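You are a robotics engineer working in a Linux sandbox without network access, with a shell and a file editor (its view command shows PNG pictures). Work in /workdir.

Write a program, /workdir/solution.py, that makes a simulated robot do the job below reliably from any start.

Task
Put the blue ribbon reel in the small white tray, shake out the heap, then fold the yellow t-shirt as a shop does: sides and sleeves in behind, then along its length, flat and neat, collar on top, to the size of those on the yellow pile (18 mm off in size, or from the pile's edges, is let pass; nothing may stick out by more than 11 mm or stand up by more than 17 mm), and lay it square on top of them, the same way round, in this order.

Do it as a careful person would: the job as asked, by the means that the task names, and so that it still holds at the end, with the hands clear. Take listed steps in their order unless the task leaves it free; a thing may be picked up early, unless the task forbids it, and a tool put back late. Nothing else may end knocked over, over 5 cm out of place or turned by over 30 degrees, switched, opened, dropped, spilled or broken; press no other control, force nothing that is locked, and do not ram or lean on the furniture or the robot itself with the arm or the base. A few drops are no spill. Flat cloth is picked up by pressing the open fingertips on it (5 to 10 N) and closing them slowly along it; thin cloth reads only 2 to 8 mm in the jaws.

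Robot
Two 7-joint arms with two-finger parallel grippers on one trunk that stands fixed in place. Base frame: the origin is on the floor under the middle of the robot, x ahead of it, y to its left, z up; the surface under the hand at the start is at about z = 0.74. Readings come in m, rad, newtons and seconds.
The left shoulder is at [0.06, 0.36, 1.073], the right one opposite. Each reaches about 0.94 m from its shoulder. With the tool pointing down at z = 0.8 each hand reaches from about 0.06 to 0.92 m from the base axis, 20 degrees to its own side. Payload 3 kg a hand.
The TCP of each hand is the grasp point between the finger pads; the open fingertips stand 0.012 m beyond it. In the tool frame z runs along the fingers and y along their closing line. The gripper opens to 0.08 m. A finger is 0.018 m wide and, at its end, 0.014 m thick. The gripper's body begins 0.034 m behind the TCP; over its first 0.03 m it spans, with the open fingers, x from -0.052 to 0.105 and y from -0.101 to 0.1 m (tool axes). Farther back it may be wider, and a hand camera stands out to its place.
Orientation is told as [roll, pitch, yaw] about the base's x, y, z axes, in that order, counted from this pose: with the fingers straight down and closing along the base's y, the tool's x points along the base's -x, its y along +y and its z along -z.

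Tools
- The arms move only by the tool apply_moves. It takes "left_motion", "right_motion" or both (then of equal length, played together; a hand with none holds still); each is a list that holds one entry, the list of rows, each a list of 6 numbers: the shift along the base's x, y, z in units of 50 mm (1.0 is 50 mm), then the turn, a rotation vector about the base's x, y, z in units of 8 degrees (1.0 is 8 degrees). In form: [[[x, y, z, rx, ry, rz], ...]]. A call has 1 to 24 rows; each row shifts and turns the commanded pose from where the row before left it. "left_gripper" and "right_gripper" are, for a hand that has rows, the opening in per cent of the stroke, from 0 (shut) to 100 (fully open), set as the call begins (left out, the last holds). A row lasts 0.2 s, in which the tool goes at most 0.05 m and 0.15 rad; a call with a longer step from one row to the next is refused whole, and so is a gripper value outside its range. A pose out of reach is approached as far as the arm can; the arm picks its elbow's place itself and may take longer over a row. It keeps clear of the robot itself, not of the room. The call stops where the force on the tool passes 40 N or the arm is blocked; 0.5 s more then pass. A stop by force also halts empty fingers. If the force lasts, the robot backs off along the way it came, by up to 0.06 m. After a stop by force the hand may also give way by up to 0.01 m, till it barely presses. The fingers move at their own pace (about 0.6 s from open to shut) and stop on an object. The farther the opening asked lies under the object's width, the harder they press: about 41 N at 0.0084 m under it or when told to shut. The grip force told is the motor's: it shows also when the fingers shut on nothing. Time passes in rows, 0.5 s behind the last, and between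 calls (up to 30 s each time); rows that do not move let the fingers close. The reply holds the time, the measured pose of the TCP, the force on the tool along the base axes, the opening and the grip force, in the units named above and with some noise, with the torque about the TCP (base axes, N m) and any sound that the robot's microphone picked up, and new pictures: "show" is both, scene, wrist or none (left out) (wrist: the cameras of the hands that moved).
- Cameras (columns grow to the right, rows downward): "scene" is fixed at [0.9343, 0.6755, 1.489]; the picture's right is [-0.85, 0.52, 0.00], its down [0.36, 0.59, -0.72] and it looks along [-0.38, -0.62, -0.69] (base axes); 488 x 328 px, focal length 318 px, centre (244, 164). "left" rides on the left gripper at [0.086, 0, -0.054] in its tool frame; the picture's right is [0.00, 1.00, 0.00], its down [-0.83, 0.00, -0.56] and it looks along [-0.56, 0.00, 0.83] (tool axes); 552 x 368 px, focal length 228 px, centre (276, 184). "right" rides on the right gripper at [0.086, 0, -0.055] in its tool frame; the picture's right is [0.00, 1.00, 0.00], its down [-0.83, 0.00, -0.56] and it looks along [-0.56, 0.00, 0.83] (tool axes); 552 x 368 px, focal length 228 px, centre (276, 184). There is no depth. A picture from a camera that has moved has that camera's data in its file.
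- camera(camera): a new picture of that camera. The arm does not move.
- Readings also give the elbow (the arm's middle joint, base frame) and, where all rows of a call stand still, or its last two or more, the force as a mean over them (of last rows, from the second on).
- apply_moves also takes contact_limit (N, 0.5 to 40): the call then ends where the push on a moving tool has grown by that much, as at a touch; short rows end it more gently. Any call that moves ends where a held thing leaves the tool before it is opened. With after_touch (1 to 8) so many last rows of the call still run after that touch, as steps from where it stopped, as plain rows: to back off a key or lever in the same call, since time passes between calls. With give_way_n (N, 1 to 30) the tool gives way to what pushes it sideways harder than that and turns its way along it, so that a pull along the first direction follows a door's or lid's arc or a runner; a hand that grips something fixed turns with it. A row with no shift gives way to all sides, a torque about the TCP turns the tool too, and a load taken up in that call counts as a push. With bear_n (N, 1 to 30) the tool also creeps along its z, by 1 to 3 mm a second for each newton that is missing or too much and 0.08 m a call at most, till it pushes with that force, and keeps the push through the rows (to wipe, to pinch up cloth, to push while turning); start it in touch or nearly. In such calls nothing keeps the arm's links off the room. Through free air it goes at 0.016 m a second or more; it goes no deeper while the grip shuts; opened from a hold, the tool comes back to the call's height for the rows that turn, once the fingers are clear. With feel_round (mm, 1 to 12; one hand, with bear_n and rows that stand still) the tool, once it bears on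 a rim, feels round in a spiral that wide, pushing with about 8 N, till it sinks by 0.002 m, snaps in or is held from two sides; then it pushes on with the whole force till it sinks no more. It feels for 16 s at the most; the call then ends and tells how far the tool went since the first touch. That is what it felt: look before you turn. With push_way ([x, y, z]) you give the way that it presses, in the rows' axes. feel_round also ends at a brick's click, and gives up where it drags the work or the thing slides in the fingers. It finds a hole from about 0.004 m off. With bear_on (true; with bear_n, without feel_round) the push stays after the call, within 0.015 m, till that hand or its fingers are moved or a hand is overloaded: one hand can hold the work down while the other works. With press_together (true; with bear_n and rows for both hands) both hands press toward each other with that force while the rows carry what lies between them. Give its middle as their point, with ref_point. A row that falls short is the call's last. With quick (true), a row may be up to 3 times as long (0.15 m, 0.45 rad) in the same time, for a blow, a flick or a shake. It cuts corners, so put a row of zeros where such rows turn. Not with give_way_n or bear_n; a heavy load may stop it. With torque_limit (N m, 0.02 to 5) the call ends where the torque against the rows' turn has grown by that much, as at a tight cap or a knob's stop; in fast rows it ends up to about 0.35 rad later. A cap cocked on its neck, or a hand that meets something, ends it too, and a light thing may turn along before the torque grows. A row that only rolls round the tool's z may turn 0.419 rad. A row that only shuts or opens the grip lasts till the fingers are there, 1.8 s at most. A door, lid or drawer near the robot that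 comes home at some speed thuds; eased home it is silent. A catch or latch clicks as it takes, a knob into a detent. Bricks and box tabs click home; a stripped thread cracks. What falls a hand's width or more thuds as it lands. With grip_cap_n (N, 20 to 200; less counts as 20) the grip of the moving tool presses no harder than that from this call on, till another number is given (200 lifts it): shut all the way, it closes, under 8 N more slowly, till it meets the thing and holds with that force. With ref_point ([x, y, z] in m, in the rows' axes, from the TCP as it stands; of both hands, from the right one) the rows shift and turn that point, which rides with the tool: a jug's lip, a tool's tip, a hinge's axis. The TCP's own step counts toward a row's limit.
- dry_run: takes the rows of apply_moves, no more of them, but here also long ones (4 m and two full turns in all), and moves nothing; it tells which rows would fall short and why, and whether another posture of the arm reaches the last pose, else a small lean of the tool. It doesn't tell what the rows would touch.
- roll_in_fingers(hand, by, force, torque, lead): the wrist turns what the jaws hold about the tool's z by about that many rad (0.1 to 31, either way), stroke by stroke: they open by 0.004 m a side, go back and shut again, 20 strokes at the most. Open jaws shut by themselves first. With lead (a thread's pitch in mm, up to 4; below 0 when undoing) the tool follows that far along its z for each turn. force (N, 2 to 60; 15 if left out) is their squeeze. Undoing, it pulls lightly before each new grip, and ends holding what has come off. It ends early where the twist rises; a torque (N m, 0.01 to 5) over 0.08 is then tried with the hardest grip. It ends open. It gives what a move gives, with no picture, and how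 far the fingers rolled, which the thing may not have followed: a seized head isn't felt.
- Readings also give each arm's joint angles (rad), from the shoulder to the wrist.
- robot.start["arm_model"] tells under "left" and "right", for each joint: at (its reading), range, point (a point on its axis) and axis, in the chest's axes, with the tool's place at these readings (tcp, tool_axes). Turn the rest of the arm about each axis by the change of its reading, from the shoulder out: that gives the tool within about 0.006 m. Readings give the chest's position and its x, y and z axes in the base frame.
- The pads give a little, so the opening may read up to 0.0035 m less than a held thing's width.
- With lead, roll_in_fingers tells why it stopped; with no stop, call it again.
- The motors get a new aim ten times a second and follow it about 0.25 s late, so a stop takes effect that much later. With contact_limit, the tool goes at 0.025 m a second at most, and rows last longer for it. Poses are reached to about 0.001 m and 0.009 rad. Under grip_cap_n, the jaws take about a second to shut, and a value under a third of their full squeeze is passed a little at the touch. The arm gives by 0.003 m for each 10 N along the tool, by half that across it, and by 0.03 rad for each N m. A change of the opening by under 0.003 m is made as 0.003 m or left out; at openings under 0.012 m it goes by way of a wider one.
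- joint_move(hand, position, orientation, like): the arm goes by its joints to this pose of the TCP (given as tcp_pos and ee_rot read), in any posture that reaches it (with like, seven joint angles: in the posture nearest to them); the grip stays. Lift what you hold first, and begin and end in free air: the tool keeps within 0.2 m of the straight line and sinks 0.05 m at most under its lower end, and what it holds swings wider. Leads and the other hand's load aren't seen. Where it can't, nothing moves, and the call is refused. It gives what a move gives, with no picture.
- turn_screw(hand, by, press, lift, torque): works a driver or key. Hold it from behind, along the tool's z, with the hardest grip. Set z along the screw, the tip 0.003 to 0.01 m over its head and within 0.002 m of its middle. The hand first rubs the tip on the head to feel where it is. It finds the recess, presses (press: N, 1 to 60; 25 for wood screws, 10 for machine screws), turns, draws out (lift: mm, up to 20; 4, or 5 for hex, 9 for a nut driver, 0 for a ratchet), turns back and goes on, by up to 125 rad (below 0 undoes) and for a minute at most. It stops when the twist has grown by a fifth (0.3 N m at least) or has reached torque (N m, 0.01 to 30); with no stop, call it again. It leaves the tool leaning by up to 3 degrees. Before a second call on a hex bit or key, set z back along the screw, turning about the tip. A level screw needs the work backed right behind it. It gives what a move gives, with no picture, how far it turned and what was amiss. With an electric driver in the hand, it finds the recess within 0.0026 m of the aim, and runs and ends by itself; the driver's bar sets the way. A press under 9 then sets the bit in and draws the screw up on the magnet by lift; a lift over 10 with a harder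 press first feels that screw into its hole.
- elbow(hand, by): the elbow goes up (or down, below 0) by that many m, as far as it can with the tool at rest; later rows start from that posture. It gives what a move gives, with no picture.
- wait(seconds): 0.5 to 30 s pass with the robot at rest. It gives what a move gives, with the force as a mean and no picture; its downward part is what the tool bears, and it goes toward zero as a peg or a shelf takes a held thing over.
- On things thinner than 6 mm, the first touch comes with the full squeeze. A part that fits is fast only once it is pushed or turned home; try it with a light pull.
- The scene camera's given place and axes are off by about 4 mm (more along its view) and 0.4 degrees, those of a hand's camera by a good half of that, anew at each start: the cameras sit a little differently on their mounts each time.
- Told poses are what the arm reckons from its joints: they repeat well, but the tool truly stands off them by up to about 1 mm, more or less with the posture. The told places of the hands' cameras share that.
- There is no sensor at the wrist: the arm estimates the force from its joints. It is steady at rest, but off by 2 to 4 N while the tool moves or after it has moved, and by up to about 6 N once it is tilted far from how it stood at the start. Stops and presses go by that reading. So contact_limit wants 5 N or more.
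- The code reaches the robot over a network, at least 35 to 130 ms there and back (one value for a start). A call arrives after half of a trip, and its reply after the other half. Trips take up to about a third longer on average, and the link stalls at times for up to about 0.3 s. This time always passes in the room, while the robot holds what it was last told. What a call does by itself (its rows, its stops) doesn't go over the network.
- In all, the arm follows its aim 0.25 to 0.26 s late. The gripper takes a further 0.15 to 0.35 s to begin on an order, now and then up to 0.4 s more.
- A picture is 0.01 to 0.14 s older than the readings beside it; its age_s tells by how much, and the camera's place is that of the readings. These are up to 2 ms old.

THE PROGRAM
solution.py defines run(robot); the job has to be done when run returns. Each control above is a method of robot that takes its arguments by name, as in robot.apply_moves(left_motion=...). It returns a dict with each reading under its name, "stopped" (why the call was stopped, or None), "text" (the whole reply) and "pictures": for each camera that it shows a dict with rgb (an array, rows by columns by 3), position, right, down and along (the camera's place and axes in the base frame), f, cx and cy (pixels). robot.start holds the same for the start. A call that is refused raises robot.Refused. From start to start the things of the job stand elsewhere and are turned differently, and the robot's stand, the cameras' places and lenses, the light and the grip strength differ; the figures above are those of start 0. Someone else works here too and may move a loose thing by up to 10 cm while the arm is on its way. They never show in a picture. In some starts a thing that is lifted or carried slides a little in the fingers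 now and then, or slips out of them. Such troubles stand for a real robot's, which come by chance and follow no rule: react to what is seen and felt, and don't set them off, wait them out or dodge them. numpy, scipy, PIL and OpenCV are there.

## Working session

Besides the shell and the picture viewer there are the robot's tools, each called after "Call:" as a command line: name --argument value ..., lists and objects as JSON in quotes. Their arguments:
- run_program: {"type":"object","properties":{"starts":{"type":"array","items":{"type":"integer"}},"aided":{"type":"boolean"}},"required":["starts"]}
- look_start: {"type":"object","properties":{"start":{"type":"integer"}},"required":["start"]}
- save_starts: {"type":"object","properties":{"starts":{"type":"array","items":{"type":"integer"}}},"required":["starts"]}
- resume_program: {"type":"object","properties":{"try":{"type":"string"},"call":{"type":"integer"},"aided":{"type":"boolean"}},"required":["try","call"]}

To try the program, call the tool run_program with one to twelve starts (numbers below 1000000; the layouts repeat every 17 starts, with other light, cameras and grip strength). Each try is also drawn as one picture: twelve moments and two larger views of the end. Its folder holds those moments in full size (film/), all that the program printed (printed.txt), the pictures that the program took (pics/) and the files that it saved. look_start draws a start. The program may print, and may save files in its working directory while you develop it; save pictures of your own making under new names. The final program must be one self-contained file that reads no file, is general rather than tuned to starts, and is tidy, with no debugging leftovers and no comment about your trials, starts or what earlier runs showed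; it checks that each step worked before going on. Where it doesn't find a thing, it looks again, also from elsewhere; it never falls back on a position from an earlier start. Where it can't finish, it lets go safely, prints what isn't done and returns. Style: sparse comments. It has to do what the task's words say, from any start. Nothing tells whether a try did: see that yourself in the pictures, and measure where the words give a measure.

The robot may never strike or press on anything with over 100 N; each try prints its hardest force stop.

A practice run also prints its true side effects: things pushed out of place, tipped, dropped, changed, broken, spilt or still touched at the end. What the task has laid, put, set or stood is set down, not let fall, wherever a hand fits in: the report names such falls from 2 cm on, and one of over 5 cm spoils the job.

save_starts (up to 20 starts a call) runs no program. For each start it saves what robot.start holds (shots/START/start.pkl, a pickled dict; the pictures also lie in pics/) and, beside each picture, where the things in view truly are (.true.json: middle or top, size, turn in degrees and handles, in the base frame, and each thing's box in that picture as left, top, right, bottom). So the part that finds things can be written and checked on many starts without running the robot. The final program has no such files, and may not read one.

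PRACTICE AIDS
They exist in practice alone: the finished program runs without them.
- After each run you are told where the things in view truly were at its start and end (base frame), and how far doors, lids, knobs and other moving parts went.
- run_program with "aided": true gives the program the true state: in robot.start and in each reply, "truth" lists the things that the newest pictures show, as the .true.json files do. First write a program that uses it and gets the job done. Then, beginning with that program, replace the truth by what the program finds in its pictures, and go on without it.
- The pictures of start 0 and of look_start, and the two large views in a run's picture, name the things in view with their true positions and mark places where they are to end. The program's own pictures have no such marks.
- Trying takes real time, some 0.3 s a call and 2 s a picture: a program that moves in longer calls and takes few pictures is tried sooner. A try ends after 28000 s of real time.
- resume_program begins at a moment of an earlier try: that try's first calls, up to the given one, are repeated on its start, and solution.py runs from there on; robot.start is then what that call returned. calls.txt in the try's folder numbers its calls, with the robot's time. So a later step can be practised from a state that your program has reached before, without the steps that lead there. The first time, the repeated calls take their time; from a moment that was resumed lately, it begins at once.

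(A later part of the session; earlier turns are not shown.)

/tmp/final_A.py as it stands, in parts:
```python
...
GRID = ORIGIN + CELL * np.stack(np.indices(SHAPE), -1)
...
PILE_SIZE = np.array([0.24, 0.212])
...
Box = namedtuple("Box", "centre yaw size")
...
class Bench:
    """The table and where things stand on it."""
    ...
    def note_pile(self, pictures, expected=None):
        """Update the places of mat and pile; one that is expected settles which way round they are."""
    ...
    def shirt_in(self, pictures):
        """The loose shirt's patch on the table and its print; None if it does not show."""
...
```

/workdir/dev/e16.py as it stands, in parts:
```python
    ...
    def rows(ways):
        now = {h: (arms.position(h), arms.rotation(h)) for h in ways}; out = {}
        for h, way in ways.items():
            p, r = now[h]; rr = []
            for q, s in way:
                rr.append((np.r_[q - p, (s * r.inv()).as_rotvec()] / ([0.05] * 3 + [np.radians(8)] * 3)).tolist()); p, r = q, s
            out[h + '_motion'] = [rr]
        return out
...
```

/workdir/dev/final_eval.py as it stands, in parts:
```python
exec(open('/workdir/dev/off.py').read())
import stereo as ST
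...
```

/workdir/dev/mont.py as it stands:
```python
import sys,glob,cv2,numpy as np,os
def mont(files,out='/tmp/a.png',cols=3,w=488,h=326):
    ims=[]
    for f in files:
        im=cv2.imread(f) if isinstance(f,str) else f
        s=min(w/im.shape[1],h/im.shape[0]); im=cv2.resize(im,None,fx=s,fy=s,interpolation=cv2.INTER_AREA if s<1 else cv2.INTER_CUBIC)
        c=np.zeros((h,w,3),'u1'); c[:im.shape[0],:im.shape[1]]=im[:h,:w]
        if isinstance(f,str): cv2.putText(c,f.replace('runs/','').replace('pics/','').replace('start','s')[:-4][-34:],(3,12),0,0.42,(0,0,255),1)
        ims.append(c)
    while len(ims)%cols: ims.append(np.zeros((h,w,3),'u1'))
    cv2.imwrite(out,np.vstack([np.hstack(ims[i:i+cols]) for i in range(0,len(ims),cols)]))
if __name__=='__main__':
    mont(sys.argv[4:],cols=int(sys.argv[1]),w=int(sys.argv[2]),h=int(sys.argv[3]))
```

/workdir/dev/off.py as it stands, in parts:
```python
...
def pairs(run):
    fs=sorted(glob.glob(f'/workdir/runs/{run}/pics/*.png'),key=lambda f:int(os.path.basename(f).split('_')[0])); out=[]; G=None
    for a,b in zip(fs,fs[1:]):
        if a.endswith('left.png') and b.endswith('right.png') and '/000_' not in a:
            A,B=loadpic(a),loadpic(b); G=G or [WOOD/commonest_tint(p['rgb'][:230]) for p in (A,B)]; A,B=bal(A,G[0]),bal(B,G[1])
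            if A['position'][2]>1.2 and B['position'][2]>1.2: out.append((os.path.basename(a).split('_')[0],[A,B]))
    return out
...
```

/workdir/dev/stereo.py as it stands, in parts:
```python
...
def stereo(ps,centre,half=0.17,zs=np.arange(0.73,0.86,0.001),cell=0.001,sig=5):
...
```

```bash
cd /workdir; cat src/c_cloth.py; sed -n 1,115p src/d_bench.py
```

```text
# Half the outline of the flat shirt: from its middle towards the collar, and sideways.
HALF_SHIRT = np.array([[0.225, 0.0], [0.2375, 0.055], [0.196, 0.155], [0.108, 0.263], [0.035, 0.21],
                       [0.05, 0.173], [-0.2375, 0.168], [-0.2375, 0.0]])
SHIRT = np.vstack([HALF_SHIRT, HALF_SHIRT[-2:0:-1] * [1, -1]])
SHIRT_LENGTH = 0.485
# The side folds at hem and shoulder, a little narrower than the pile since they spread in the last fold.
ENDS = np.array([-0.2375, 0.222])
FOLDS = np.array([0.093, 0.095])
WIDTHS = 2 * (FOLDS + 0.004)
# Places to hold it by: where they lie on the outline, and which way is outwards there.
MARKS = {"hem": ([ENDS[0], FOLDS[0]], [-1, 0]), "shoulder": ([ENDS[1], FOLDS[1]], [1, 0]),
         "corner": ([-0.2375, 0.168], [-1, 1]), "cuff": ([0.108, 0.263], [0.1, 1])}
PRINT = np.array([0.082, 0.0])
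INSET = 0.018

Lie = namedtuple("Lie", "centre yaw match overlap")
Grasp = namedtuple("Grasp", "own spot doubt")


def area(mask):
    return mask.sum() * CELL ** 2


def covered(mask, points):
    columns, rows = np.round(cells(points)).astype(int).T
    return mask[np.clip(rows, 0, SHAPE[0] - 1), np.clip(columns, 0, SHAPE[1] - 1)]


def sharpness(mask, points):
    """How little cloth lies round each of the points."""
    kernel = disc(0.05).astype("f4")
    return 1 - covered(cv2.filter2D(mask.astype("f4"), -1, kernel / kernel.sum()), points)


def sleeve_tips(mask):
    """Where the outline has a notch, as at an armpit, the nearer of the two tips beside it."""
    line = outlines(mask)[0]
    hull = np.sort(cv2.convexHull(line.astype("f4"), returnPoints=False)[:, 0])
    tips = []
    for first, last in zip(hull, np.r_[hull[1:], hull[0] + len(line)]):
        bay = line.take(range(first, last + 1), 0, mode="wrap")
        depth = np.abs((bay - bay[0]) @ heading(bearing(bay[-1] - bay[0]) + 90))
        if depth.max() > 0.025:
            tips.append(min(bay[[0, -1]], key=lambda tip: length(tip - bay[depth.argmax()])))
    return tips


def inside_tip(mask, point):
    """Where to pinch the corner of the cloth that lies at a point of its outline."""
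    cloth = GRID[mask]
    return point + 0.023 * unit(cloth[length(cloth - point) < 0.04].mean(0) - point)


def inside_edge(mask, point, outward):
    """Where to pinch the edge of the cloth that lies about at a point."""
    probes = point + np.outer(np.arange(-0.08, 0.08, 0.001), outward)
    probes = probes[covered(mask, probes)]
    spot = probes[-1] - INSET * outward if len(probes) else point
    inner = GRID[grown(mask, -0.012)]
    nearest = inner[np.argmin(length(inner - spot))]
    return nearest if length(nearest - spot) > CELL else spot


def farthest(line, direction):
    return line[np.argmax(line @ unit(direction))]


def folded(side):
    """Outline of the shirt with one side folded away."""
    shape = SHIRT.copy()
    shape[:, 1] = side * np.minimum(side * shape[:, 1], np.interp(shape[:, 0], ENDS, WIDTHS / 2))
    return shape


def settled_lie(mask, shape, centre, yaw):
    centre, yaw, match = settle(along(shape, 0.006), outlines(mask)[0], centre, yaw)
    flat = painted(centre + shape @ axes(yaw))
    return Lie(centre, yaw, match, (flat & mask).sum() / (flat | mask).sum())


def fit_shirt(mask, shape=SHIRT):
    """The way a flat shirt would lie to match most of the patch's outline."""
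    coarse, size = 3 * CELL, 60
    small = cv2.resize(mask[:558].astype("f4"), None, fx=1 / 3, fy=1 / 3, interpolation=cv2.INTER_AREA)
    trials = []
    for yaw in range(0, 360, 6):
        flat = np.zeros((2 * size + 1,) * 2, "u1")
        cv2.fillPoly(flat, [np.round(shape @ axes(yaw) / coarse + size)[:, ::-1].astype("i4")], 1)
        flat = flat.astype("f4")
        pattern = 1.06 * flat - cv2.GaussianBlur(flat, (0, 0), 3)
        score = cv2.matchTemplate(np.pad(small, size), pattern, cv2.TM_CCORR)
        place = np.array(np.unravel_index(score.argmax(), score.shape))
        trials.append((score.max(), ORIGIN + CELL + coarse * place, yaw))
    trials.sort(key=lambda trial: -trial[0])
    lies = [settled_lie(mask, shape, centre, yaw) for _, centre, yaw in trials[:12]]
    return max(lies, key=lambda lie: lie.match + lie.overlap)


def shows_print(flower, lie):
    return area(flower & (length(GRID - placed(lie, PRINT)) < 0.085)) > 0.0001


def find_grasp(mask, lie, mark, side):
    """Where to pinch a mark of the shirt, going by the outline round about it."""
    point, outward = np.array(MARKS[mark]) * [1, side]
    line = outlines(mask)[0]
    points, normals = along(SHIRT, 0.004)
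    close = length(points - point) < (0.15 if mark == "shoulder" else 0.11)
    near = Lie(*settle((points[close], normals[close]), line, lie.centre, lie.yaw), lie.overlap)
    guess, way = placed(near, point), unit(outward) @ axes(near.yaw)
    if mark in ("shoulder", "hem"):
        spot = inside_edge(mask, guess, way)
    else:
        spot = inside_tip(mask, line[np.argmax(line @ way - 0.5 * length(line - guess))])
    own = point - INSET * unit(outward)
    return Grasp(own, spot, 1 - near.match + 5 * length(spot - placed(near, own)))


def edge_line(mask, frame, side, stretch=(-0.2, 0.17)):
    """Slope and offset, within a frame, of the cloth's edge on one side, and how far it strays from straight."""
    points = local(frame, outlines(mask)[0])
    points = points[(points[:, 1] * side > 0.04) & (points[:, 0] > stretch[0]) & (points[:, 0] < stretch[1])]
    if len(points) < 20:
        raise Trouble("an edge of the shirt was not found")
    fit = np.polyfit(*points.T, 1)
    return fit, np.abs(np.polyval(fit, points[:, 0]) - points[:, 1]).max()


def find_strip(mask, yaw):
    """The shirt with both sides folded in, provided that it is straight and of the right size."""
    line = outlines(mask)[0]
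    box = enclosing(line, yaw)
    (upper, stray_up), (lower, stray_down) = (edge_line(mask, box, side) for side in (1, -1))
    slope, offset = (upper + lower) / 2
    strip = Box(placed(box, [0, offset]), box.yaw + np.degrees(slope), np.array([box.size[0], (upper - lower)[1]]))
    beyond = np.abs(local(strip, line)[:, 1]).max() - WIDTHS.max() / 2
    misfit = np.abs(np.polyval(upper - lower, ENDS) - WIDTHS).max()
    if max(stray_up, stray_down, beyond) > 0.012 or misfit > 0.014 or strip.size[0] < SHIRT_LENGTH - 0.014:
        raise Trouble("the sides are not folded neatly")
    return strip


def packet_errors(pictures, pile, strip):
    """By how much the folded shirt overhangs the pile, is longer, is wider, is wider than the strip was
    (as when its halves lie askew), and has its print out of place."""
    maps = [Map(picture, PILE_TOP + 0.014) for picture in pictures]
    around = painted(corners(pile, 0.06))
    cloth = agreed(maps, lambda view: view.yellow | view.pink) & around
    flower = agreed(maps, lambda view: view.pink) & around
    if area(flower) < 0.002:
        raise Trouble("the shirt does not lie face up on the pile")
    points = local(pile, outlines(grown(grown(cloth, -0.002), 0.002))[0])
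    size = np.ptp(points, axis=0)
    return np.r_[(np.abs(points) - PILE_SIZE / 2).max(), size - PILE_SIZE, size[1] - strip.size[1],
                 np.abs(local(pile, GRID[flower].mean(0)) - PRINT + [PILE_SIZE[0] / 2, 0]).max()]


class Bench:
    """The table and where things stand on it."""

    def __init__(self, arms):
        self.arms = arms
        self.near = self.left = self.mat = self.pile = self.tray = self.eyes = None

    def views(self, y, spread=0.2, x=None):
        """Pictures from both hands, held side by side high over the table."""
        arms = self.arms
        x = max(0.46, self.near + 0.17) if x is None else x
        station = {hand: (np.array([x, y + spread * SIDE[hand], 1.22]), turned(0, -10)) for hand in HANDS}
        try:
            arms.rise(HANDS, 0.88, 100)
            arms.move(station, grip=100)
        except Trouble:
            for hand in HANDS:
                with suppress(Trouble):
                    arms.rise([hand], 0.88, 100)
                arms.reset(hand)
            arms.move(station, grip=100)
        arms.raise_elbows()
        pictures = [arms.picture(hand) for hand in HANDS]
        self.eyes = [picture["position"][:2] for picture in pictures]
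        return pictures

    def park(self, hand):
        self.arms.rise([hand], 0.9)
        self.arms.move({hand: (np.array([0.44, 0.5 * SIDE[hand], 1.08]), turned())})

    def top(self, margin=0.0):
        """Where the table is, on the map."""
        x, y = GRID[..., 0], GRID[..., 1]
        return (x > self.near + margin) & (x < self.near + 0.75) & (y < self.left - margin)

    def note_pile(self, pictures, expected=None):
        """Update the places of mat and pile; one that is expected settles which way round they are."""
        found = sorted(filter(None, map(find_pile, pictures)), key=lambda pile: -pile[2])
        found = [pile for pile in found if pile[2] > found[0][2] - 0.1]
        if found:
            about = (expected or found[0][0]).yaw
            yaw = about + np.mean([wrap(mat.yaw - about, 180) for mat, _, _ in found])
            self.mat = Box(np.mean([mat.centre for mat, _, _ in found], 0), yaw, MAT_SIZE)
            self.pile = Box(np.mean([(mat.centre + top) / 2 for mat, top, _ in found], 0), yaw, PILE_SIZE)
        return bool(found)

    def survey(self):
        for x, y in ((0.45, 0), (0.5, -0.15), (0.42, 0.15)):
            pictures = self.views(y, 0.28, x)
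            if self.note_pile(pictures):
                maps = [Map(picture, TABLE) for picture in pictures]
                x, y = self.mat.centre
                self.left = find_edge(maps, 1, (y + 0.17, 0.8), (x - 0.15, x + 0.5))
                self.near = self.left and find_edge(maps, 0, (x, 0.15), (-0.6, self.left))
                if self.near:
                    self.arms.near = self.near
                    return pictures
        raise Trouble("the pile and the table's edges were not found")

    def look_at_pile(self, expected):
        x, y = expected.centre
        for place in ((np.clip(y, -0.25, 0.25), 0.16, max(x, 0.46)), (0, 0.28)):
            pictures = self.views(*place)
            if self.note_pile(pictures, expected):
                return pictures
        raise Trouble("the pile was lost from sight")

    def look_for_tray(self, pictures):
        region = self.top(-0.03) & ~painted(corners(self.mat, 0.02))
        for y in (None, -0.35, 0.0):
            if y is not None:
                pictures = self.views(y, 0.25)
            for picture in pictures[::-1]:
                self.tray = find_tray(picture, region) or self.tray
                if self.tray:
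                    return
        raise Trouble("the tray was not found")

    def shirt_in(self, pictures):
        """The loose shirt's patch on the table and its print; None if it does not show."""
        maps = [Map(picture, TABLE + 0.004) for picture in pictures]
        for view, picture in zip(maps, pictures):
            eye, top = picture["position"], corners(self.pile, 0.018)
            shadow = eye[:2] + (top - eye[:2]) * (eye[2] - TABLE) / (eye[2] - PILE_TOP)
            view.seen &= ~painted(cv2.convexHull(np.vstack([top, shadow]).astype("f4"))[:, 0])
        cloth = agreed(maps, lambda view: view.yellow | view.pink) & self.top(-0.04)
        lines = outlines(grown(grown(grown(cloth, 0.004), -0.008), 0.004), 0.008)
        if not lines:
            return None
        mask = painted(lines[0])
        return mask, agreed(maps, lambda view: view.pink) & mask

    def look_at_shirt(self, y, spread=0.2, x=None):
        for place in ((y, spread, x), (0.1, 0.28), (-0.25, 0.28)):
            pictures = self.views(*place)
            self.note_pile(pictures, self.mat)
            found = self.shirt_in(pictures)
            if found:
                return found
        raise Trouble("the shirt was not found")

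    def hidden(self, points, normals):
        """How far an outline faces away from the cameras, where it may be no more than a heap's skyline."""
        rays = points - np.array(self.eyes)[:, None]
        return np.maximum(np.sum(rays * normals, -1).min(0), 0)

    def crowding(self, points):
        """By how much a hand would lack room to pinch at the points."""
        return np.max([self.near + 0.015 - points[..., 0], points[..., 1] - self.left + 0.02,
                       0.112 - distance_to(self.pile, points), 0.04 - distance_to(self.tray, points),
                       0 * points[..., 0]], 0)
```

```bash
cd /workdir; sed -n 1,22p src/a_motion.py; sed -n 186,321p src/a_motion.py; sed -n 1,162p src/b_vision.py
```

```text
"""Put the reel in the tray, shake out the yellow t-shirt, fold it and lay it on the pile."""
from collections import namedtuple
from contextlib import suppress
from itertools import product

import cv2
import numpy as np
from scipy.spatial import cKDTree
from scipy.spatial.distance import cdist
from scipy.spatial.transform import Rotation

HANDS = ("left", "right")
SIDE = {"left": 1, "right": -1}
TABLE = 0.74
# The lower front edge of the shelf over the table: how far behind the table's near edge, and how high.
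SHELF = np.array([0.475, 1.435])
WOOD = np.array([1.21, 1.0, 0.695])
TIP = 0.012
UP = np.array([0.0, 0.0, 1.0])
STILL = np.zeros(6)
ROW_UNITS = np.array([0.05] * 3 + [np.radians(8)] * 3)

class Arms:
    """Moves, grips and pictures. A station is {hand: (point, rotation or None)} in base coordinates."""

    def __init__(self, robot):
        self.robot = robot
        self.near = 0.2
        self.gains = {}
        self.state = robot.wait(seconds=0.5)

    def position(self, hand):
        return np.array(self.state[hand + "_tcp_pos"])

    def rotation(self, hand):
        return Rotation.from_euler("xyz", self.state[hand + "_ee_rot"])

    def gap(self, hand):
        return self.state[hand + "_finger_gap"]

    def holding(self, hands):
        return all(0.0008 < self.gap(hand) < 0.02 for hand in hands)

    def command(self, control, **arguments):
        try:
            self.state = control(**arguments)
        except self.robot.Refused as refusal:
            raise Trouble(f"a move was refused: {refusal}") from refusal

    def picture(self, hand):
        """A wrist picture without the camera's colour cast, which its first view of the table tells."""
        picture = self.robot.camera(camera=hand)["pictures"][hand]
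        if hand not in self.gains:
            self.gains[hand] = WOOD / commonest_tint(picture["rgb"][:230])
        return dict(picture, rgb=picture["rgb"] * self.gains[hand])

    def play(self, rows, grip=None, **options):
        """Run rows (m, rad) for one or both hands; returns why they were stopped, if they were."""
        for hand, steps in rows.items():
            options[hand + "_motion"] = [(np.array(steps) / ROW_UNITS).tolist()]
            if grip is not None:
                options[hand + "_gripper"] = float(grip)
        self.command(self.robot.apply_moves, **options)
        return self.state["stopped"]

    def track(self, stations, step):
        """Stages for each hand from where it is through the stations, one for each row."""
        now = {hand: stage_of(hand, self.position(hand), self.rotation(hand)) for hand in stations[0]}
        track = {hand: [stage] for hand, stage in now.items()}
        for station in stations:
            legs = {}
            for hand, (point, rotation) in station.items():
                goal = np.r_[point, now[hand][3:]] if rotation is None else stage_of(hand, point, rotation)
                between = np.linspace(now[hand], goal, 13)[1:]
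                legs[hand] = np.array([track[hand][-1]] + [eased(hand, stage, self.near) for stage in between])
                now[hand] = goal
            rows = np.array([rows_between(leg) for leg in legs.values()])
            effort = np.maximum(length(rows[..., :3]) / step, length(rows[..., 3:]) / 0.135).max(0)
            spent = np.r_[0, np.cumsum(effort + 1e-6)]
            marks = np.linspace(0, spent[-1], int(np.ceil(spent[-1])) + 1)[1:]
            for hand, leg in legs.items():
                track[hand] += list(np.column_stack([np.interp(marks, spent, values) for values in leg.T]))
        return {hand: np.array(stages) for hand, stages in track.items()}

    def move(self, *stations, grip=None, step=0.047):
        """Go through the stations and check the arrival."""
        track = self.track(stations, step)
        for first in range(0, max(map(len, track.values())) - 1, 24):
            part = {hand: stages[first:first + 25] for hand, stages in track.items()}
            stopped = self.play({hand: rows_between(stages) for hand, stages in part.items()}, grip)
            if stopped:
                raise Trouble(f"a move was stopped: {stopped}")
            for hand, stages in part.items():
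                twist = (rotation_of(stages[-1]) * self.rotation(hand).inv()).magnitude()
                if length(stages[-1, :3] - self.position(hand)) > 0.015 or twist > 0.25:
                    raise Trouble(f"the {hand} hand did not arrive")

    def carry(self, *stations, step=0.047):
        self.move(*stations, step=step)
        if not self.holding(stations[0]):
            raise Trouble("the shirt slipped out of a hand")

    def shifted(self, shift, hands=HANDS):
        return {hand: (self.position(hand) + shift, None) for hand in hands}

    def grip(self, hands, opening, rows=4, **options):
        return self.play({hand: [STILL] * rows for hand in hands}, opening, **options)

    def rise(self, hands, z, grip=None):
        low = {hand: (at(self.position(hand), z), None) for hand in hands if self.position(hand)[2] < z - 0.01}
        if low:
            self.move(low, grip=grip)

    def raise_elbows(self):
        """Bring elbows that have wandered sideways back over their arms."""
        for hand in HANDS:
            across = heading(bearing(from_shoulder(hand, self.position(hand))) + 90)
            if abs(from_shoulder(hand, self.state[hand + "_elbow"])[:2] @ across) > 0.06:
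                self.command(self.robot.elbow, hand=hand, by=0.3)

    def reset(self, hand):
        """Take the arm by its joints to a plain posture in front of its shoulder."""
        try:
            self.state = self.robot.joint_move(hand=hand, position=[0.5, 0.36 * SIDE[hand], 1.07],
                                               orientation=[0, 0, 0], like=[0, -0.3, 0, 2.4, 0, 1.0, 0])
        except self.robot.Refused as refusal:
            print(f"The {hand} arm keeps its posture: {refusal}")

    def pinch(self, poses, opening, clear=0.011, force=7):
        """Press the open fingertips on the cloth and close them along it."""
        def above(height):
            return {hand: (point + rotation.apply(UP) * height / rotation.apply(UP)[2], rotation)
                    for hand, (point, rotation) in poses.items()}

        self.move(above(0.11), above(clear + 0.025), above(clear + 0.01), above(clear), grip=opening)
        for _ in range(10):
            self.grip(poses, None, bear_n=force)
            if all(self.state[hand + "_ft_force"][2] > 5 or self.position(hand)[2] < point[2] + 0.004
                   for hand, (point, _) in poses.items()):
                break
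        self.grip(poses, 0, bear_n=force)

    def take(self, poses, opening, clear=0.011):
        """Pinch the cloth; a hand that gets less than front and back of it has a second go, a little harder."""
        self.pinch(poses, opening, clear)
        thin = {hand: pose for hand, pose in poses.items() if self.gap(hand) < 0.0029}
        if thin:
            self.grip(thin, opening)
            self.pinch(thin, opening + 5, clear, 9)
        if not self.holding(poses):
            raise Trouble("a pinch came up empty")

    def shake(self, hands, times=2):
        swing = np.array([0.05, 0, 0.075, 0, 0, 0])
        rows = [-swing, STILL, swing, STILL] * times + [STILL] * 2
        self.play({hand: rows for hand in hands}, quick=True)
        if not self.holding(hands):
            raise Trouble("the shirt slipped out of a hand")


CELL = 0.002
ORIGIN = np.array([0.1, -1.2])
SHAPE = (560, 1020)
GRID = ORIGIN + CELL * np.stack(np.indices(SHAPE), -1)
MAT_SIZE = np.array([0.30, 0.25])
PILE_SIZE = np.array([0.24, 0.212])
PILE_TOP = TABLE + 0.049
TRAY_FLOOR = TABLE + 0.004
REEL_HEIGHT = 0.022
CORNERS = np.array([[1, 1], [-1, 1], [-1, -1], [1, -1]])

Box = namedtuple("Box", "centre yaw size")


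def cells(points):
    """Base points as (column, row) of the map."""
    return ((np.asarray(points) - ORIGIN) / CELL)[..., ::-1]


def places(columns_rows):
    return ORIGIN + CELL * np.asarray(columns_rows, float)[..., ::-1]


def disc(radius):
    size = 2 * int(round(radius / CELL)) + 1
    return cv2.getStructuringElement(cv2.MORPH_ELLIPSE, (size, size))


def grown(mask, by):
    change = cv2.dilate if by > 0 else cv2.erode
    return change(mask.astype("u1"), disc(abs(by))) > 0


def painted(polygon):
    mask = np.zeros(SHAPE, "u1")
    cv2.fillPoly(mask, [np.round(cells(polygon) * 8).astype("i4")], 1, shift=3)
    return mask > 0


def axes(yaw):
    return np.array([heading(yaw), heading(yaw + 90)])


def corners(box, margin=0.0):
    return placed(box, CORNERS * (box.size / 2 + margin))


def outlines(mask, least=0.0):
    """Outlines of a mask's patches in base coordinates, the largest first."""
    found = cv2.findContours(mask.astype("u1"), cv2.RETR_EXTERNAL, cv2.CHAIN_APPROX_NONE)[0]
    found = [line for line in found if cv2.contourArea(line) * CELL ** 2 > least]
    return [places(line[:, 0]) for line in sorted(found, key=cv2.contourArea, reverse=True)]


def bounds(points, yaw):
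    local = points @ axes(yaw).T
    low, high = local.min(0), local.max(0)
    return Box((low + high) / 2 @ axes(yaw), yaw, high - low)


def enclosing(points, near_yaw=0.0):
    """The least rectangle round the points, its yaw within 45 degrees of the one given."""
    yaw = cv2.minAreaRect(np.asarray(points, "f4"))[2]
    return bounds(points, near_yaw + wrap(yaw - near_yaw, 90))


def local(frame, points):
    return (np.asarray(points) - frame.centre) @ axes(frame.yaw).T


def placed(frame, points):
    return frame.centre + np.asarray(points) @ axes(frame.yaw)


def distance_to(box, points):
    return length(np.maximum(np.abs(local(box, points)) - box.size / 2, 0))


def along(polygon, step):
    """Evenly spaced points round a polygon and its outward normals there."""
    closed = np.vstack([polygon, polygon[:1]])
    run = np.r_[0, np.cumsum(length(np.diff(closed, axis=0)))]
    points = np.column_stack([np.interp(np.arange(0, run[-1], step), run, closed[:, k]) for k in (0, 1)])
    reach = max(1, int(round(0.008 / step)))
    tangents = np.roll(points, -reach, 0) - np.roll(points, reach, 0)
    normals = tangents[:, ::-1] * [1, -1] / np.maximum(length(tangents), 1e-9)[:, None]
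    return points, normals * np.sign(np.sum(normals * (points - points.mean(0))))


def settle(edge, line, centre, yaw):
    """Draw a shape's edge (points, normals) onto a seen outline; also tells how much of it then matches."""
    seen, normals = along(line, 0.003)
    tree = cKDTree(np.hstack([seen, 0.025 * normals]))
    for limit in (0.03, 0.03, 0.025, 0.02, 0.02, 0.015, 0.015, 0.012, 0.012):
        points, outward = centre + edge[0] @ axes(yaw), edge[1] @ axes(yaw)
        distance, index = tree.query(np.hstack([points, 0.025 * outward]))
        weight = np.clip(1 - (distance / limit) ** 2, 0, 1)
        pivot = points.mean(0)
        arm = points - pivot
        slopes = np.column_stack([outward, arm[:, 0] * outward[:, 1] - arm[:, 1] * outward[:, 0]])
        errors = np.sum((seen[index] - points) * outward, axis=1)
        normal = (slopes.T * weight) @ slopes + np.diag([0.5, 0.5, 0.005])
        change = np.linalg.solve(normal, (slopes.T * weight) @ errors)
        turn = np.degrees(change[2])
        centre, yaw = pivot + change[:2] + (centre - pivot) @ axes(turn), yaw + turn
    return centre, wrap(yaw), np.mean(distance < 0.015)


class Map:
    """A wrist picture as it falls on a level plane, sorted by colour."""

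    def __init__(self, picture, z, held=False):
        offset = np.dstack([GRID, np.full(SHAPE, z)]) - picture["position"]
        depth = np.maximum(offset @ picture["along"], 1e-6)
        right, down = offset @ picture["right"] / depth, offset @ picture["down"] / depth
        column = picture["cx"] + picture["f"] * right - 0.5
        row = picture["cy"] + picture["f"] * down - 0.5
        height, width = picture["rgb"].shape[:2]
        fingers = down > 0.07 if held else (down > 0.24) & (np.abs(right) > 0.27)
        self.seen = (column > 1) & (column < width - 2) & (row > 1) & (row < height - 2) & ~fingers
        smooth = cv2.GaussianBlur(picture["rgb"].astype("f4"), (0, 0), 0.7)
        self.rgb = cv2.remap(smooth, column.astype("f4"), row.astype("f4"), cv2.INTER_LINEAR)
        self.log = np.log(self.rgb + 4)
        self.warm = self.log[..., 1] - self.log[..., 2]
        self.green = self.log[..., 1] - self.log[..., 0]
        self.yellow = self.seen & (np.minimum(self.warm + 2 * self.green, self.warm - 0.2) > 0.21)
        self.pink = self.seen & (self.warm < 0) & (self.green < -0.45)
        self.grey = self.seen & (np.abs(self.warm) < 0.25) & (np.abs(self.green) < 0.17)
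        self.light = self.rgb.min(2)


def agreed(maps, test):
    """Where every map that sees a place passes the test."""
    passed = [test(view) | ~view.seen for view in maps]
    return np.all(passed, 0) & np.any([view.seen for view in maps], 0)


def find_pile(picture):
    """The mat (its yaw towards the collars), the middle of the top shirt and how sure that is; or None."""
    low, high = Map(picture, TABLE + 0.008), Map(picture, PILE_TOP - 0.004)
    found = []
    for line in outlines(low.yellow | low.pink, 0.025):
        patch = painted(cv2.convexHull(line.astype("f4"))[:, 0])
        tops = outlines((high.yellow | high.pink) & grown(patch, 0.03), 0.02)
        if not tops or low.grey[grown(patch, 0.012) & ~grown(patch, 0.004)].mean() < 0.25:
            continue
        top = enclosing(tops[0])
        whole = grown(patch, 0.005) | (low.grey & grown(patch, 0.06))
        rim = outlines(grown(grown(whole, -0.005), 0.005))[0]
        shape = corners(Box(np.zeros(2), 0, MAT_SIZE))
        centre, yaw, match = max((settle(along(shape, 0.006), rim, top.centre, top.yaw + turn) for turn in (0, 90)),
                                 key=lambda fit: fit[2])
        flower = high.pink & painted(corners(top))
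        if flower.sum() > 100 and match > 0.5:
            if (GRID[flower].mean(0) - top.centre) @ heading(yaw) > 0:
                yaw = wrap(yaw + 180)
            found.append((Box(centre, yaw, MAT_SIZE), bounds(tops[0], yaw).centre, match))
    return max(found, key=lambda pile: pile[2], default=None)
```

```bash
cd /workdir; cat > dev/rel.py <<'E'
exec(open('/workdir/dev/off.py').read())
import stereo as ST
from multiprocessing import Pool
cv2.setNumThreads(1)
def aligned(ps,c,zs):
    ps=[dict(p,rgb=p['rgb'].clip(0,255).astype('u1')) for p in ps]
    base=ps[1]['position']-ps[0]['position']; base/=np.linalg.norm(base)
    across=np.cross(base,[0,0,1]); across/=np.linalg.norm(across)
    def moved(d,t):
        R=cv2.Rodrigues(np.array([0.,0.,t]))[0]; o=np.r_[c,0]; p=ps[1]
        return [ps[0],dict(p,position=R@(p['position']-o)+o+across*d,right=R@p['right'],down=R@p['down'],along=R@p['along'])]
    def score(d,t): return ST.stereo(moved(d,t),c,half=0.1,zs=zs[::2],cell=0.0015,sig=4)[3].mean()
    d=max(np.arange(-0.008,0.0081,0.001),key=lambda d:score(d,0))
    t=max(np.arange(-0.016,0.0161,0.004),key=lambda t:score(d,t))
    d=max(d+np.arange(-0.001,0.0011,0.0005),key=lambda d:score(d,t))
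    return moved(d,t)
def show(ps,c,base,tag,half=0.17,cell=0.001,top=0.045):
    zs=np.arange(base-0.012,base+0.06,0.001)
    X,Y,H,q,rgb=ST.stereo(aligned(ps,c,zs),c,zs=zs,half=half,cell=cell,sig=0.005/cell)
    col=cv2.applyColorMap(np.clip((H-base)/top*255,0,255).astype('u1'),cv2.COLORMAP_JET); col[q<0.55]=0
    im=np.hstack([rgb[...,::-1],col]).copy(); cv2.putText(im,tag,(4,14),0,0.45,(255,255,255),1)
    return im
E
cat > /tmp/h4.py <<'E'
exec(open('/workdir/dev/rel.py').read())
def one(s):
    P=pairs(f'060_start{s}')
    b=Bench(None); b.near=0.25; b.left=0.7
    for k in range(len(P)-1,0,-1):
        n,ps=P[k]
        if abs(abs(ps[0]['position'][1]-ps[1]['position'][1])-0.34)<0.005: break
    b.note_pile(P[0][1]); b.pile=Box(np.array([0.5,1.5]),0,PILE_SIZE); b.note_pile(ps)
    m,_=b.shirt_in(ps); c=GRID[m].mean(0)
    return show(ps,c,0.74,f'{s} {n}',half=0.27,cell=0.0016,top=0.04)
with Pool(4) as P: rows=P.map(one,(204,205,207,208,210,211,213,214,216,217,219,220))
cv2.imwrite('/tmp/a.png',np.vstack([np.hstack(rows[i:i+3]) for i in range(0,12,3)]))
E
python3 /tmp/h4.py; nproc
```

```text
2
```

View /tmp/a.png

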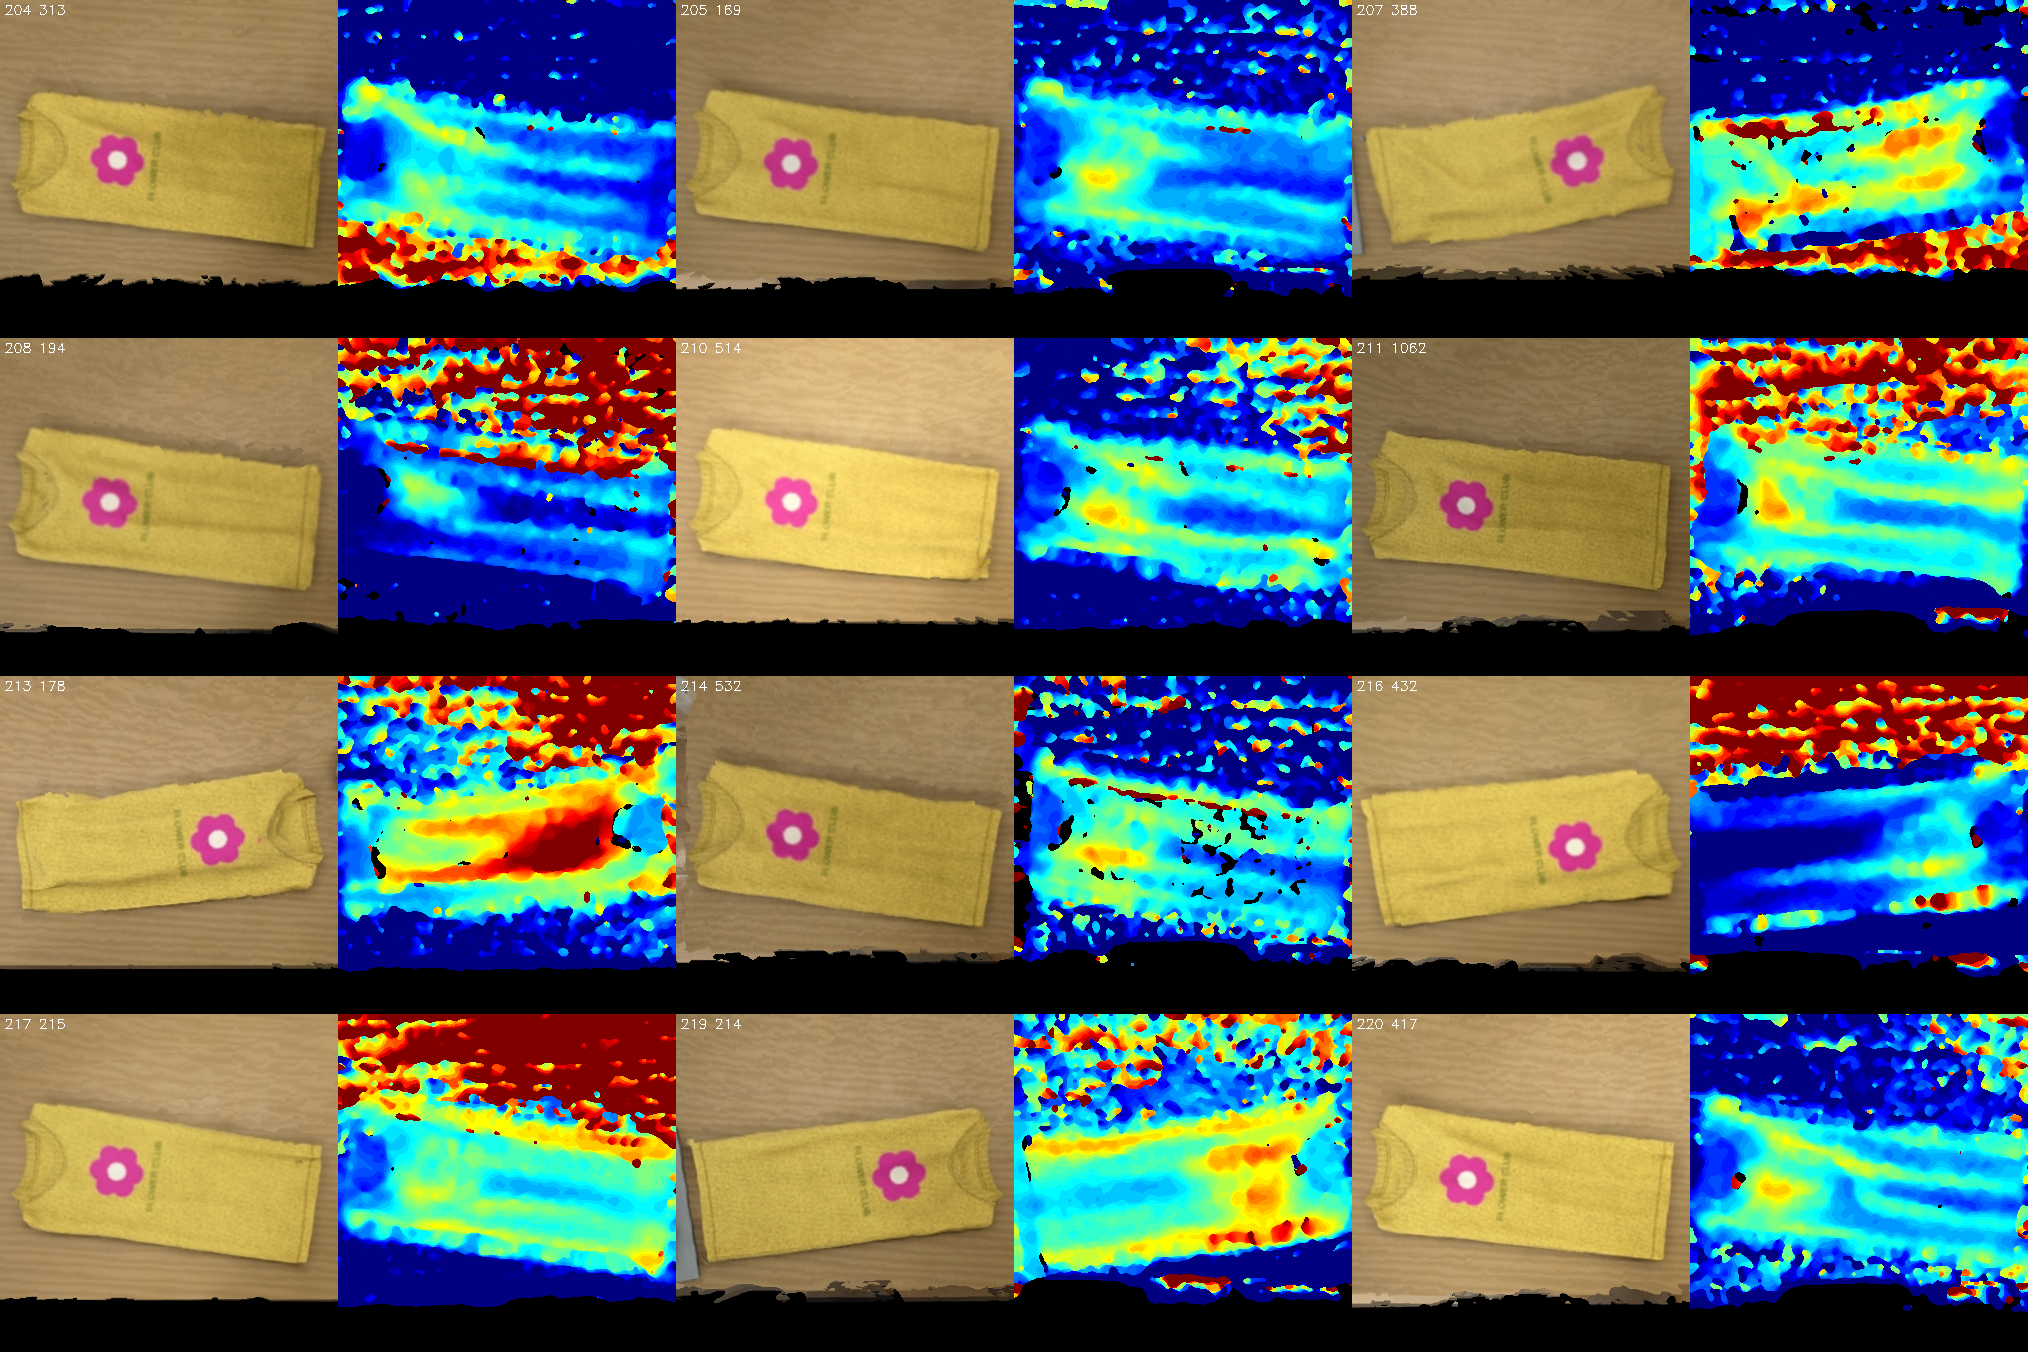

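```bash
cd /workdir; ls runs | sed 's/_.*//' | uniq -c | tail -14; for d in runs/060_*; do echo $d $(stat -c %w $d | cut -c12-19) $(stat -c %y $d/film.png | cut -c12-19) $(tail -1 $d/calls.txt | cut -c1-40); done; sed -n 216,355p src/d_bench.py; cat dev/strips.py | head -40
```

```text
      1 045
      1 046
      1 047
      1 048
      4 049
      8 050
      6 051
     12 052
     12 055
     12 056
      1 057
      1 058
      1 059
     12 060
runs/060_start204 05:41:52 00:00:00 321 696.0 s camera
runs/060_start205 05:41:52 00:00:00 185 410.9 s camera
runs/060_start207 05:41:52 00:00:00 387 925.8 s camera
runs/060_start208 05:42:59 00:00:00 209 497.1 s camera
runs/060_start210 05:41:52 00:00:00 504 1204.4 s camera
runs/060_start211 05:43:04 00:00:00 1039 2507.2 s camera
runs/060_start213 05:41:51 00:00:00 198 442.6 s camera
runs/060_start214 05:41:52 00:00:00 532 1285.3 s camera
runs/060_start216 05:43:03 00:00:00 437 1024.8 s camera
runs/060_start217 05:43:02 00:00:00 231 523.7 s camera
runs/060_start219 05:43:05 00:00:00 223 508.5 s camera
runs/060_start220 05:43:06 00:00:00 414 970.7 s camera
class Mat:
    """Slides the mat with the pile on it, out of the way, up to the shirt and home again.

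    The shirt is folded across the table, at a slight slant, with its collar to one side;
    the pile is turned to match.
    """

    GAP = 0.025
    SLANT = 7

    def __init__(self, bench, side):
        self.bench, self.arms, self.side = bench, bench.arms, side
        self.home = bench.mat
        yaw, x = (90 - self.SLANT) * side, max(0.44, bench.near + 0.125)
        run = (SHIRT_LENGTH / 2 + self.GAP + MAT_SIZE[0] / 2) * heading(yaw)
        tray = corners(bench.tray)[:, 1].max()
        if side > 0:
            y, self.zone = min(0.18, bench.left - 0.255), min(0.15, bench.left - 0.3)
        else:
            y = min(max(-0.14, tray + 0.26), bench.left - 0.08 + run[1])
            self.zone = min(max(-0.15, tray + 0.29), bench.left - 0.565)
        in_line = self.clear_of_tray(Box(np.array([x, y - run[1]]), yaw, MAT_SIZE))
        self.folding_place = in_line.centre + run
        # Nearer to the robot's middle, the arms cannot draw the shirt all the way onto the pile.
        self.unease = 2 * max(0.14 - side * y, 0)
        self.aside = self.clear_of_tray(Box(np.array([x, self.zone - 0.48 * side]), yaw, MAT_SIZE))
        midway = bearing(heading(self.home.yaw) + heading(yaw))
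        self.corner = max(CORNERS, key=lambda corner: (corner @ axes(midway))[1])

    def clear_of_tray(self, mat, way=(-1, 0)):
        tray = self.bench.tray
        while min(distance_to(mat, corners(tray)).min(), distance_to(tray, corners(mat)).min()) < 0.032:
            mat = mat._replace(centre=mat.centre + 0.003 * np.array(way))
        return mat

    def cage(self, mat, corner, out=0.0, up=0.0):
        """The hands with two opposite corners of the mat between their fingertips."""
        station = {}
        for hand in HANDS:
            inward = -unit(corner @ axes(mat.yaw)) * SIDE[hand]
            tips = placed(mat, corner * SIDE[hand] * MAT_SIZE / 2) + inward * (0.0035 - out)
            _, rotation = level(hand, at(tips, TABLE + TIP), bearing(inward), 6, 2, 10)
            station[hand] = at(tips, TABLE + 0.0037 + up) + rotation.apply(UP) * TIP, rotation
        return station

    def way(self, start, goal):
        """The mat's poses on its way to a goal; it turns where it is farther from the tray."""
        near, far = sorted((start, goal), key=lambda box: distance_to(self.bench.tray, box.centre))
        share = 0.4 if abs(wrap(start.yaw - goal.yaw)) > 20 else 1
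        via = near._replace(centre=near.centre + [0, share * (far.centre - near.centre)[1]])
        way = [start]
        for first, last in ((start, via), (via, goal)):
            shift, turn = last.centre - first.centre, wrap(last.yaw - first.yaw)
            count = int(np.ceil(max(length(shift) / 0.05, abs(turn) / 7)))
            way += [Box(first.centre + shift * part, first.yaw + turn * part, MAT_SIZE)
                    for part in np.linspace(0, 1, count + 1)[1:]]
        return way

    def slide(self, goal, corner):
        arms, way = self.arms, self.way(self.bench.mat, goal)
        arms.move(*[self.cage(way[0], corner, *off) for off in ((0.04, 0.2), (0.012, 0.07), (0.012, 0.025))], grip=35)
        arms.move(*[self.cage(way[0], corner, 0.012, up) for up in (0.013, 0.006, 0.002, 0.001)])
        arms.move(self.cage(way[0], corner, 0.006), *[self.cage(mat, corner) for mat in way], step=0.022)
        arms.move(*[self.cage(goal, corner, *off) for off in ((0.015, 0.003), (0.03, 0.06), (0.04, 0.15))])

    def stands_at(self, goal, shift, turn):
        return length(self.bench.mat.centre - goal.centre) < shift and abs(wrap(self.bench.mat.yaw - goal.yaw)) < turn

    def bring(self, goal, corner, shift, turn):
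        """Slide the mat until it is seen to stand at the goal."""
        for _ in range(4):
            if self.stands_at(goal, shift, turn):
                return
            try:
                self.slide(goal, corner)
            except Trouble as trouble:
                print("Trying the mat again:", trouble)
            self.bench.look_at_pile(goal._replace(yaw=bearing(heading(self.bench.mat.yaw) + heading(goal.yaw))))
        if not self.stands_at(goal, 2 * shift, 2 * turn):
            raise Trouble("the mat did not get to its place")

    def routes(self, end):
        """Routes within reach from home to an end: direct, or with a first leg on which the other corners are held."""
        home = self.home
        on = home._replace(centre=home.centre - [0, 0.11 * self.side])
        veered = Box(np.array([min(end.centre[0] + 0.03, home.centre[0]), on.centre[1]]), 15 * self.side, MAT_SIZE)
        routes = [[(home, end, self.corner)]]
        routes += [[(home, stop, self.corner * [-1, 1]), (stop, end, self.corner)] for stop in (on, veered)]
        routes.sort(key=self.effort)
        return [route for route in routes if self.effort(route) < self.effort(routes[0]) + 0.035]

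    def effort(self, route):
        strains = [strain(hand, *pose) for start, goal, corner in route
                   for mat in (start, goal) for hand, pose in self.cage(mat, corner, 0.012).items()]
        return max(*strains, 0.98) + 0.01 * len(route)

    def room(self, points, route):
        """How far points lie from where the mat and the hands will pass."""
        gaps = []
        for start, goal, corner in route:
            for mat in self.way(start, goal):
                hands = placed(mat, np.outer([1, -1], corner * (MAT_SIZE / 2 + 0.01)))
                gaps += [distance_to(mat, points), cdist(points, hands).min(1) - 0.05]
        return np.min(gaps, 0)

    def route_past(self, heap):
        """A route that takes the mat aside without touching the heap, if there is one."""
        line = outlines(heap)[0]
        return next((route for route in self.routes(self.aside) if self.room(line, route).min() > 0.015), None)

    def free_spot(self):
        """Where a heap can wait while the mat is moved, and how much room it has there."""
        bench = self.bench
        spots = GRID[::10, ::10][bench.top(0.18)[::10, ::10]]
        spots = spots[(spots[:, 0] < bench.near + 0.33) & (np.abs(spots[:, 1]) < 0.62)]
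        route = self.routes(self.aside)[0]
        room = np.minimum(np.minimum(self.room(spots, route), distance_to(bench.tray, spots)), 0.22)
        best = np.argmax(room - 0.05 * length(spots - [0.6, self.zone]))
        return spots[best], room[best]

    def bother(self, heap):
        """How much trouble it is to work on this side."""
        if self.route_past(heap):
            return self.unease
        return self.unease + 0.05 + max(0.15 - self.free_spot()[1], 0)

    def bring_aside(self, route):
        for _, goal, corner in route:
            self.bring(goal, corner, 0.02, 6)

    def bring_to(self, strip):
        """Stand the pile in line with the strip, beyond its hem."""
        centre = placed(strip, [-(strip.size[0] + MAT_SIZE[0]) / 2 - self.GAP, 0])
        centre[1] = min(centre[1], self.bench.left - 0.07)
        self.bring(self.clear_of_tray(Box(centre, strip.yaw, MAT_SIZE)), self.corner, 0.012, 3)

    def bring_home(self):
        self.bench.look_at_pile(self.bench.mat)
        for goal, _, corner in self.routes(self.bench.mat)[0][::-1]:
            self.bring(goal, corner, 0.018, 8)
import sys,re,ast,numpy as np
def ax(y): y=np.radians(y); return np.array([[np.cos(y),np.sin(y)],[-np.sin(y),np.cos(y)]])
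for run in sys.argv[1:]:
    T=None
    for l in open(f'/workdir/runs/{run}/log.txt'):
        if l.startswith('TRUE') and 'yellow t-shirt' in l: T=ast.literal_eval(l[l.index('{'):l.rindex('}')+1])
        m=re.match(r'= find_strip Box\(\[(.*?), (.*?)\],(.*?),\[(.*?)\]',l) or (re.match(r'= fit_shirt Lie\(\[(.*?), (.*?)\],(.*?),(m.*)\)',l) if prev.startswith('> fold_far') else None) if 'prev' in dir() else None
        if l[0]=='>' : prev=l
        if m and T:
            c=np.array([float(m[1]),float(m[2])]); A=ax(float(m[3]))
            L=lambda ps:' '.join('(%4d %4d)'%tuple(np.round((np.array(p[:2])-c)@A.T*1000)) for p in ps)
            print(run,'strip' if 'strip' in l else 'half ',m[3],'own',L(T['own_corners']),'neck',L([T['neck']]),'corners',L(sorted(T['corners'],key=lambda p:tuple(np.sign((np.array(p[:2])-c)@A.T)))))
        if l.startswith('T ') or l.startswith('GAPS') or l.startswith('= packet'): print('    ',l.strip()[:200])
```

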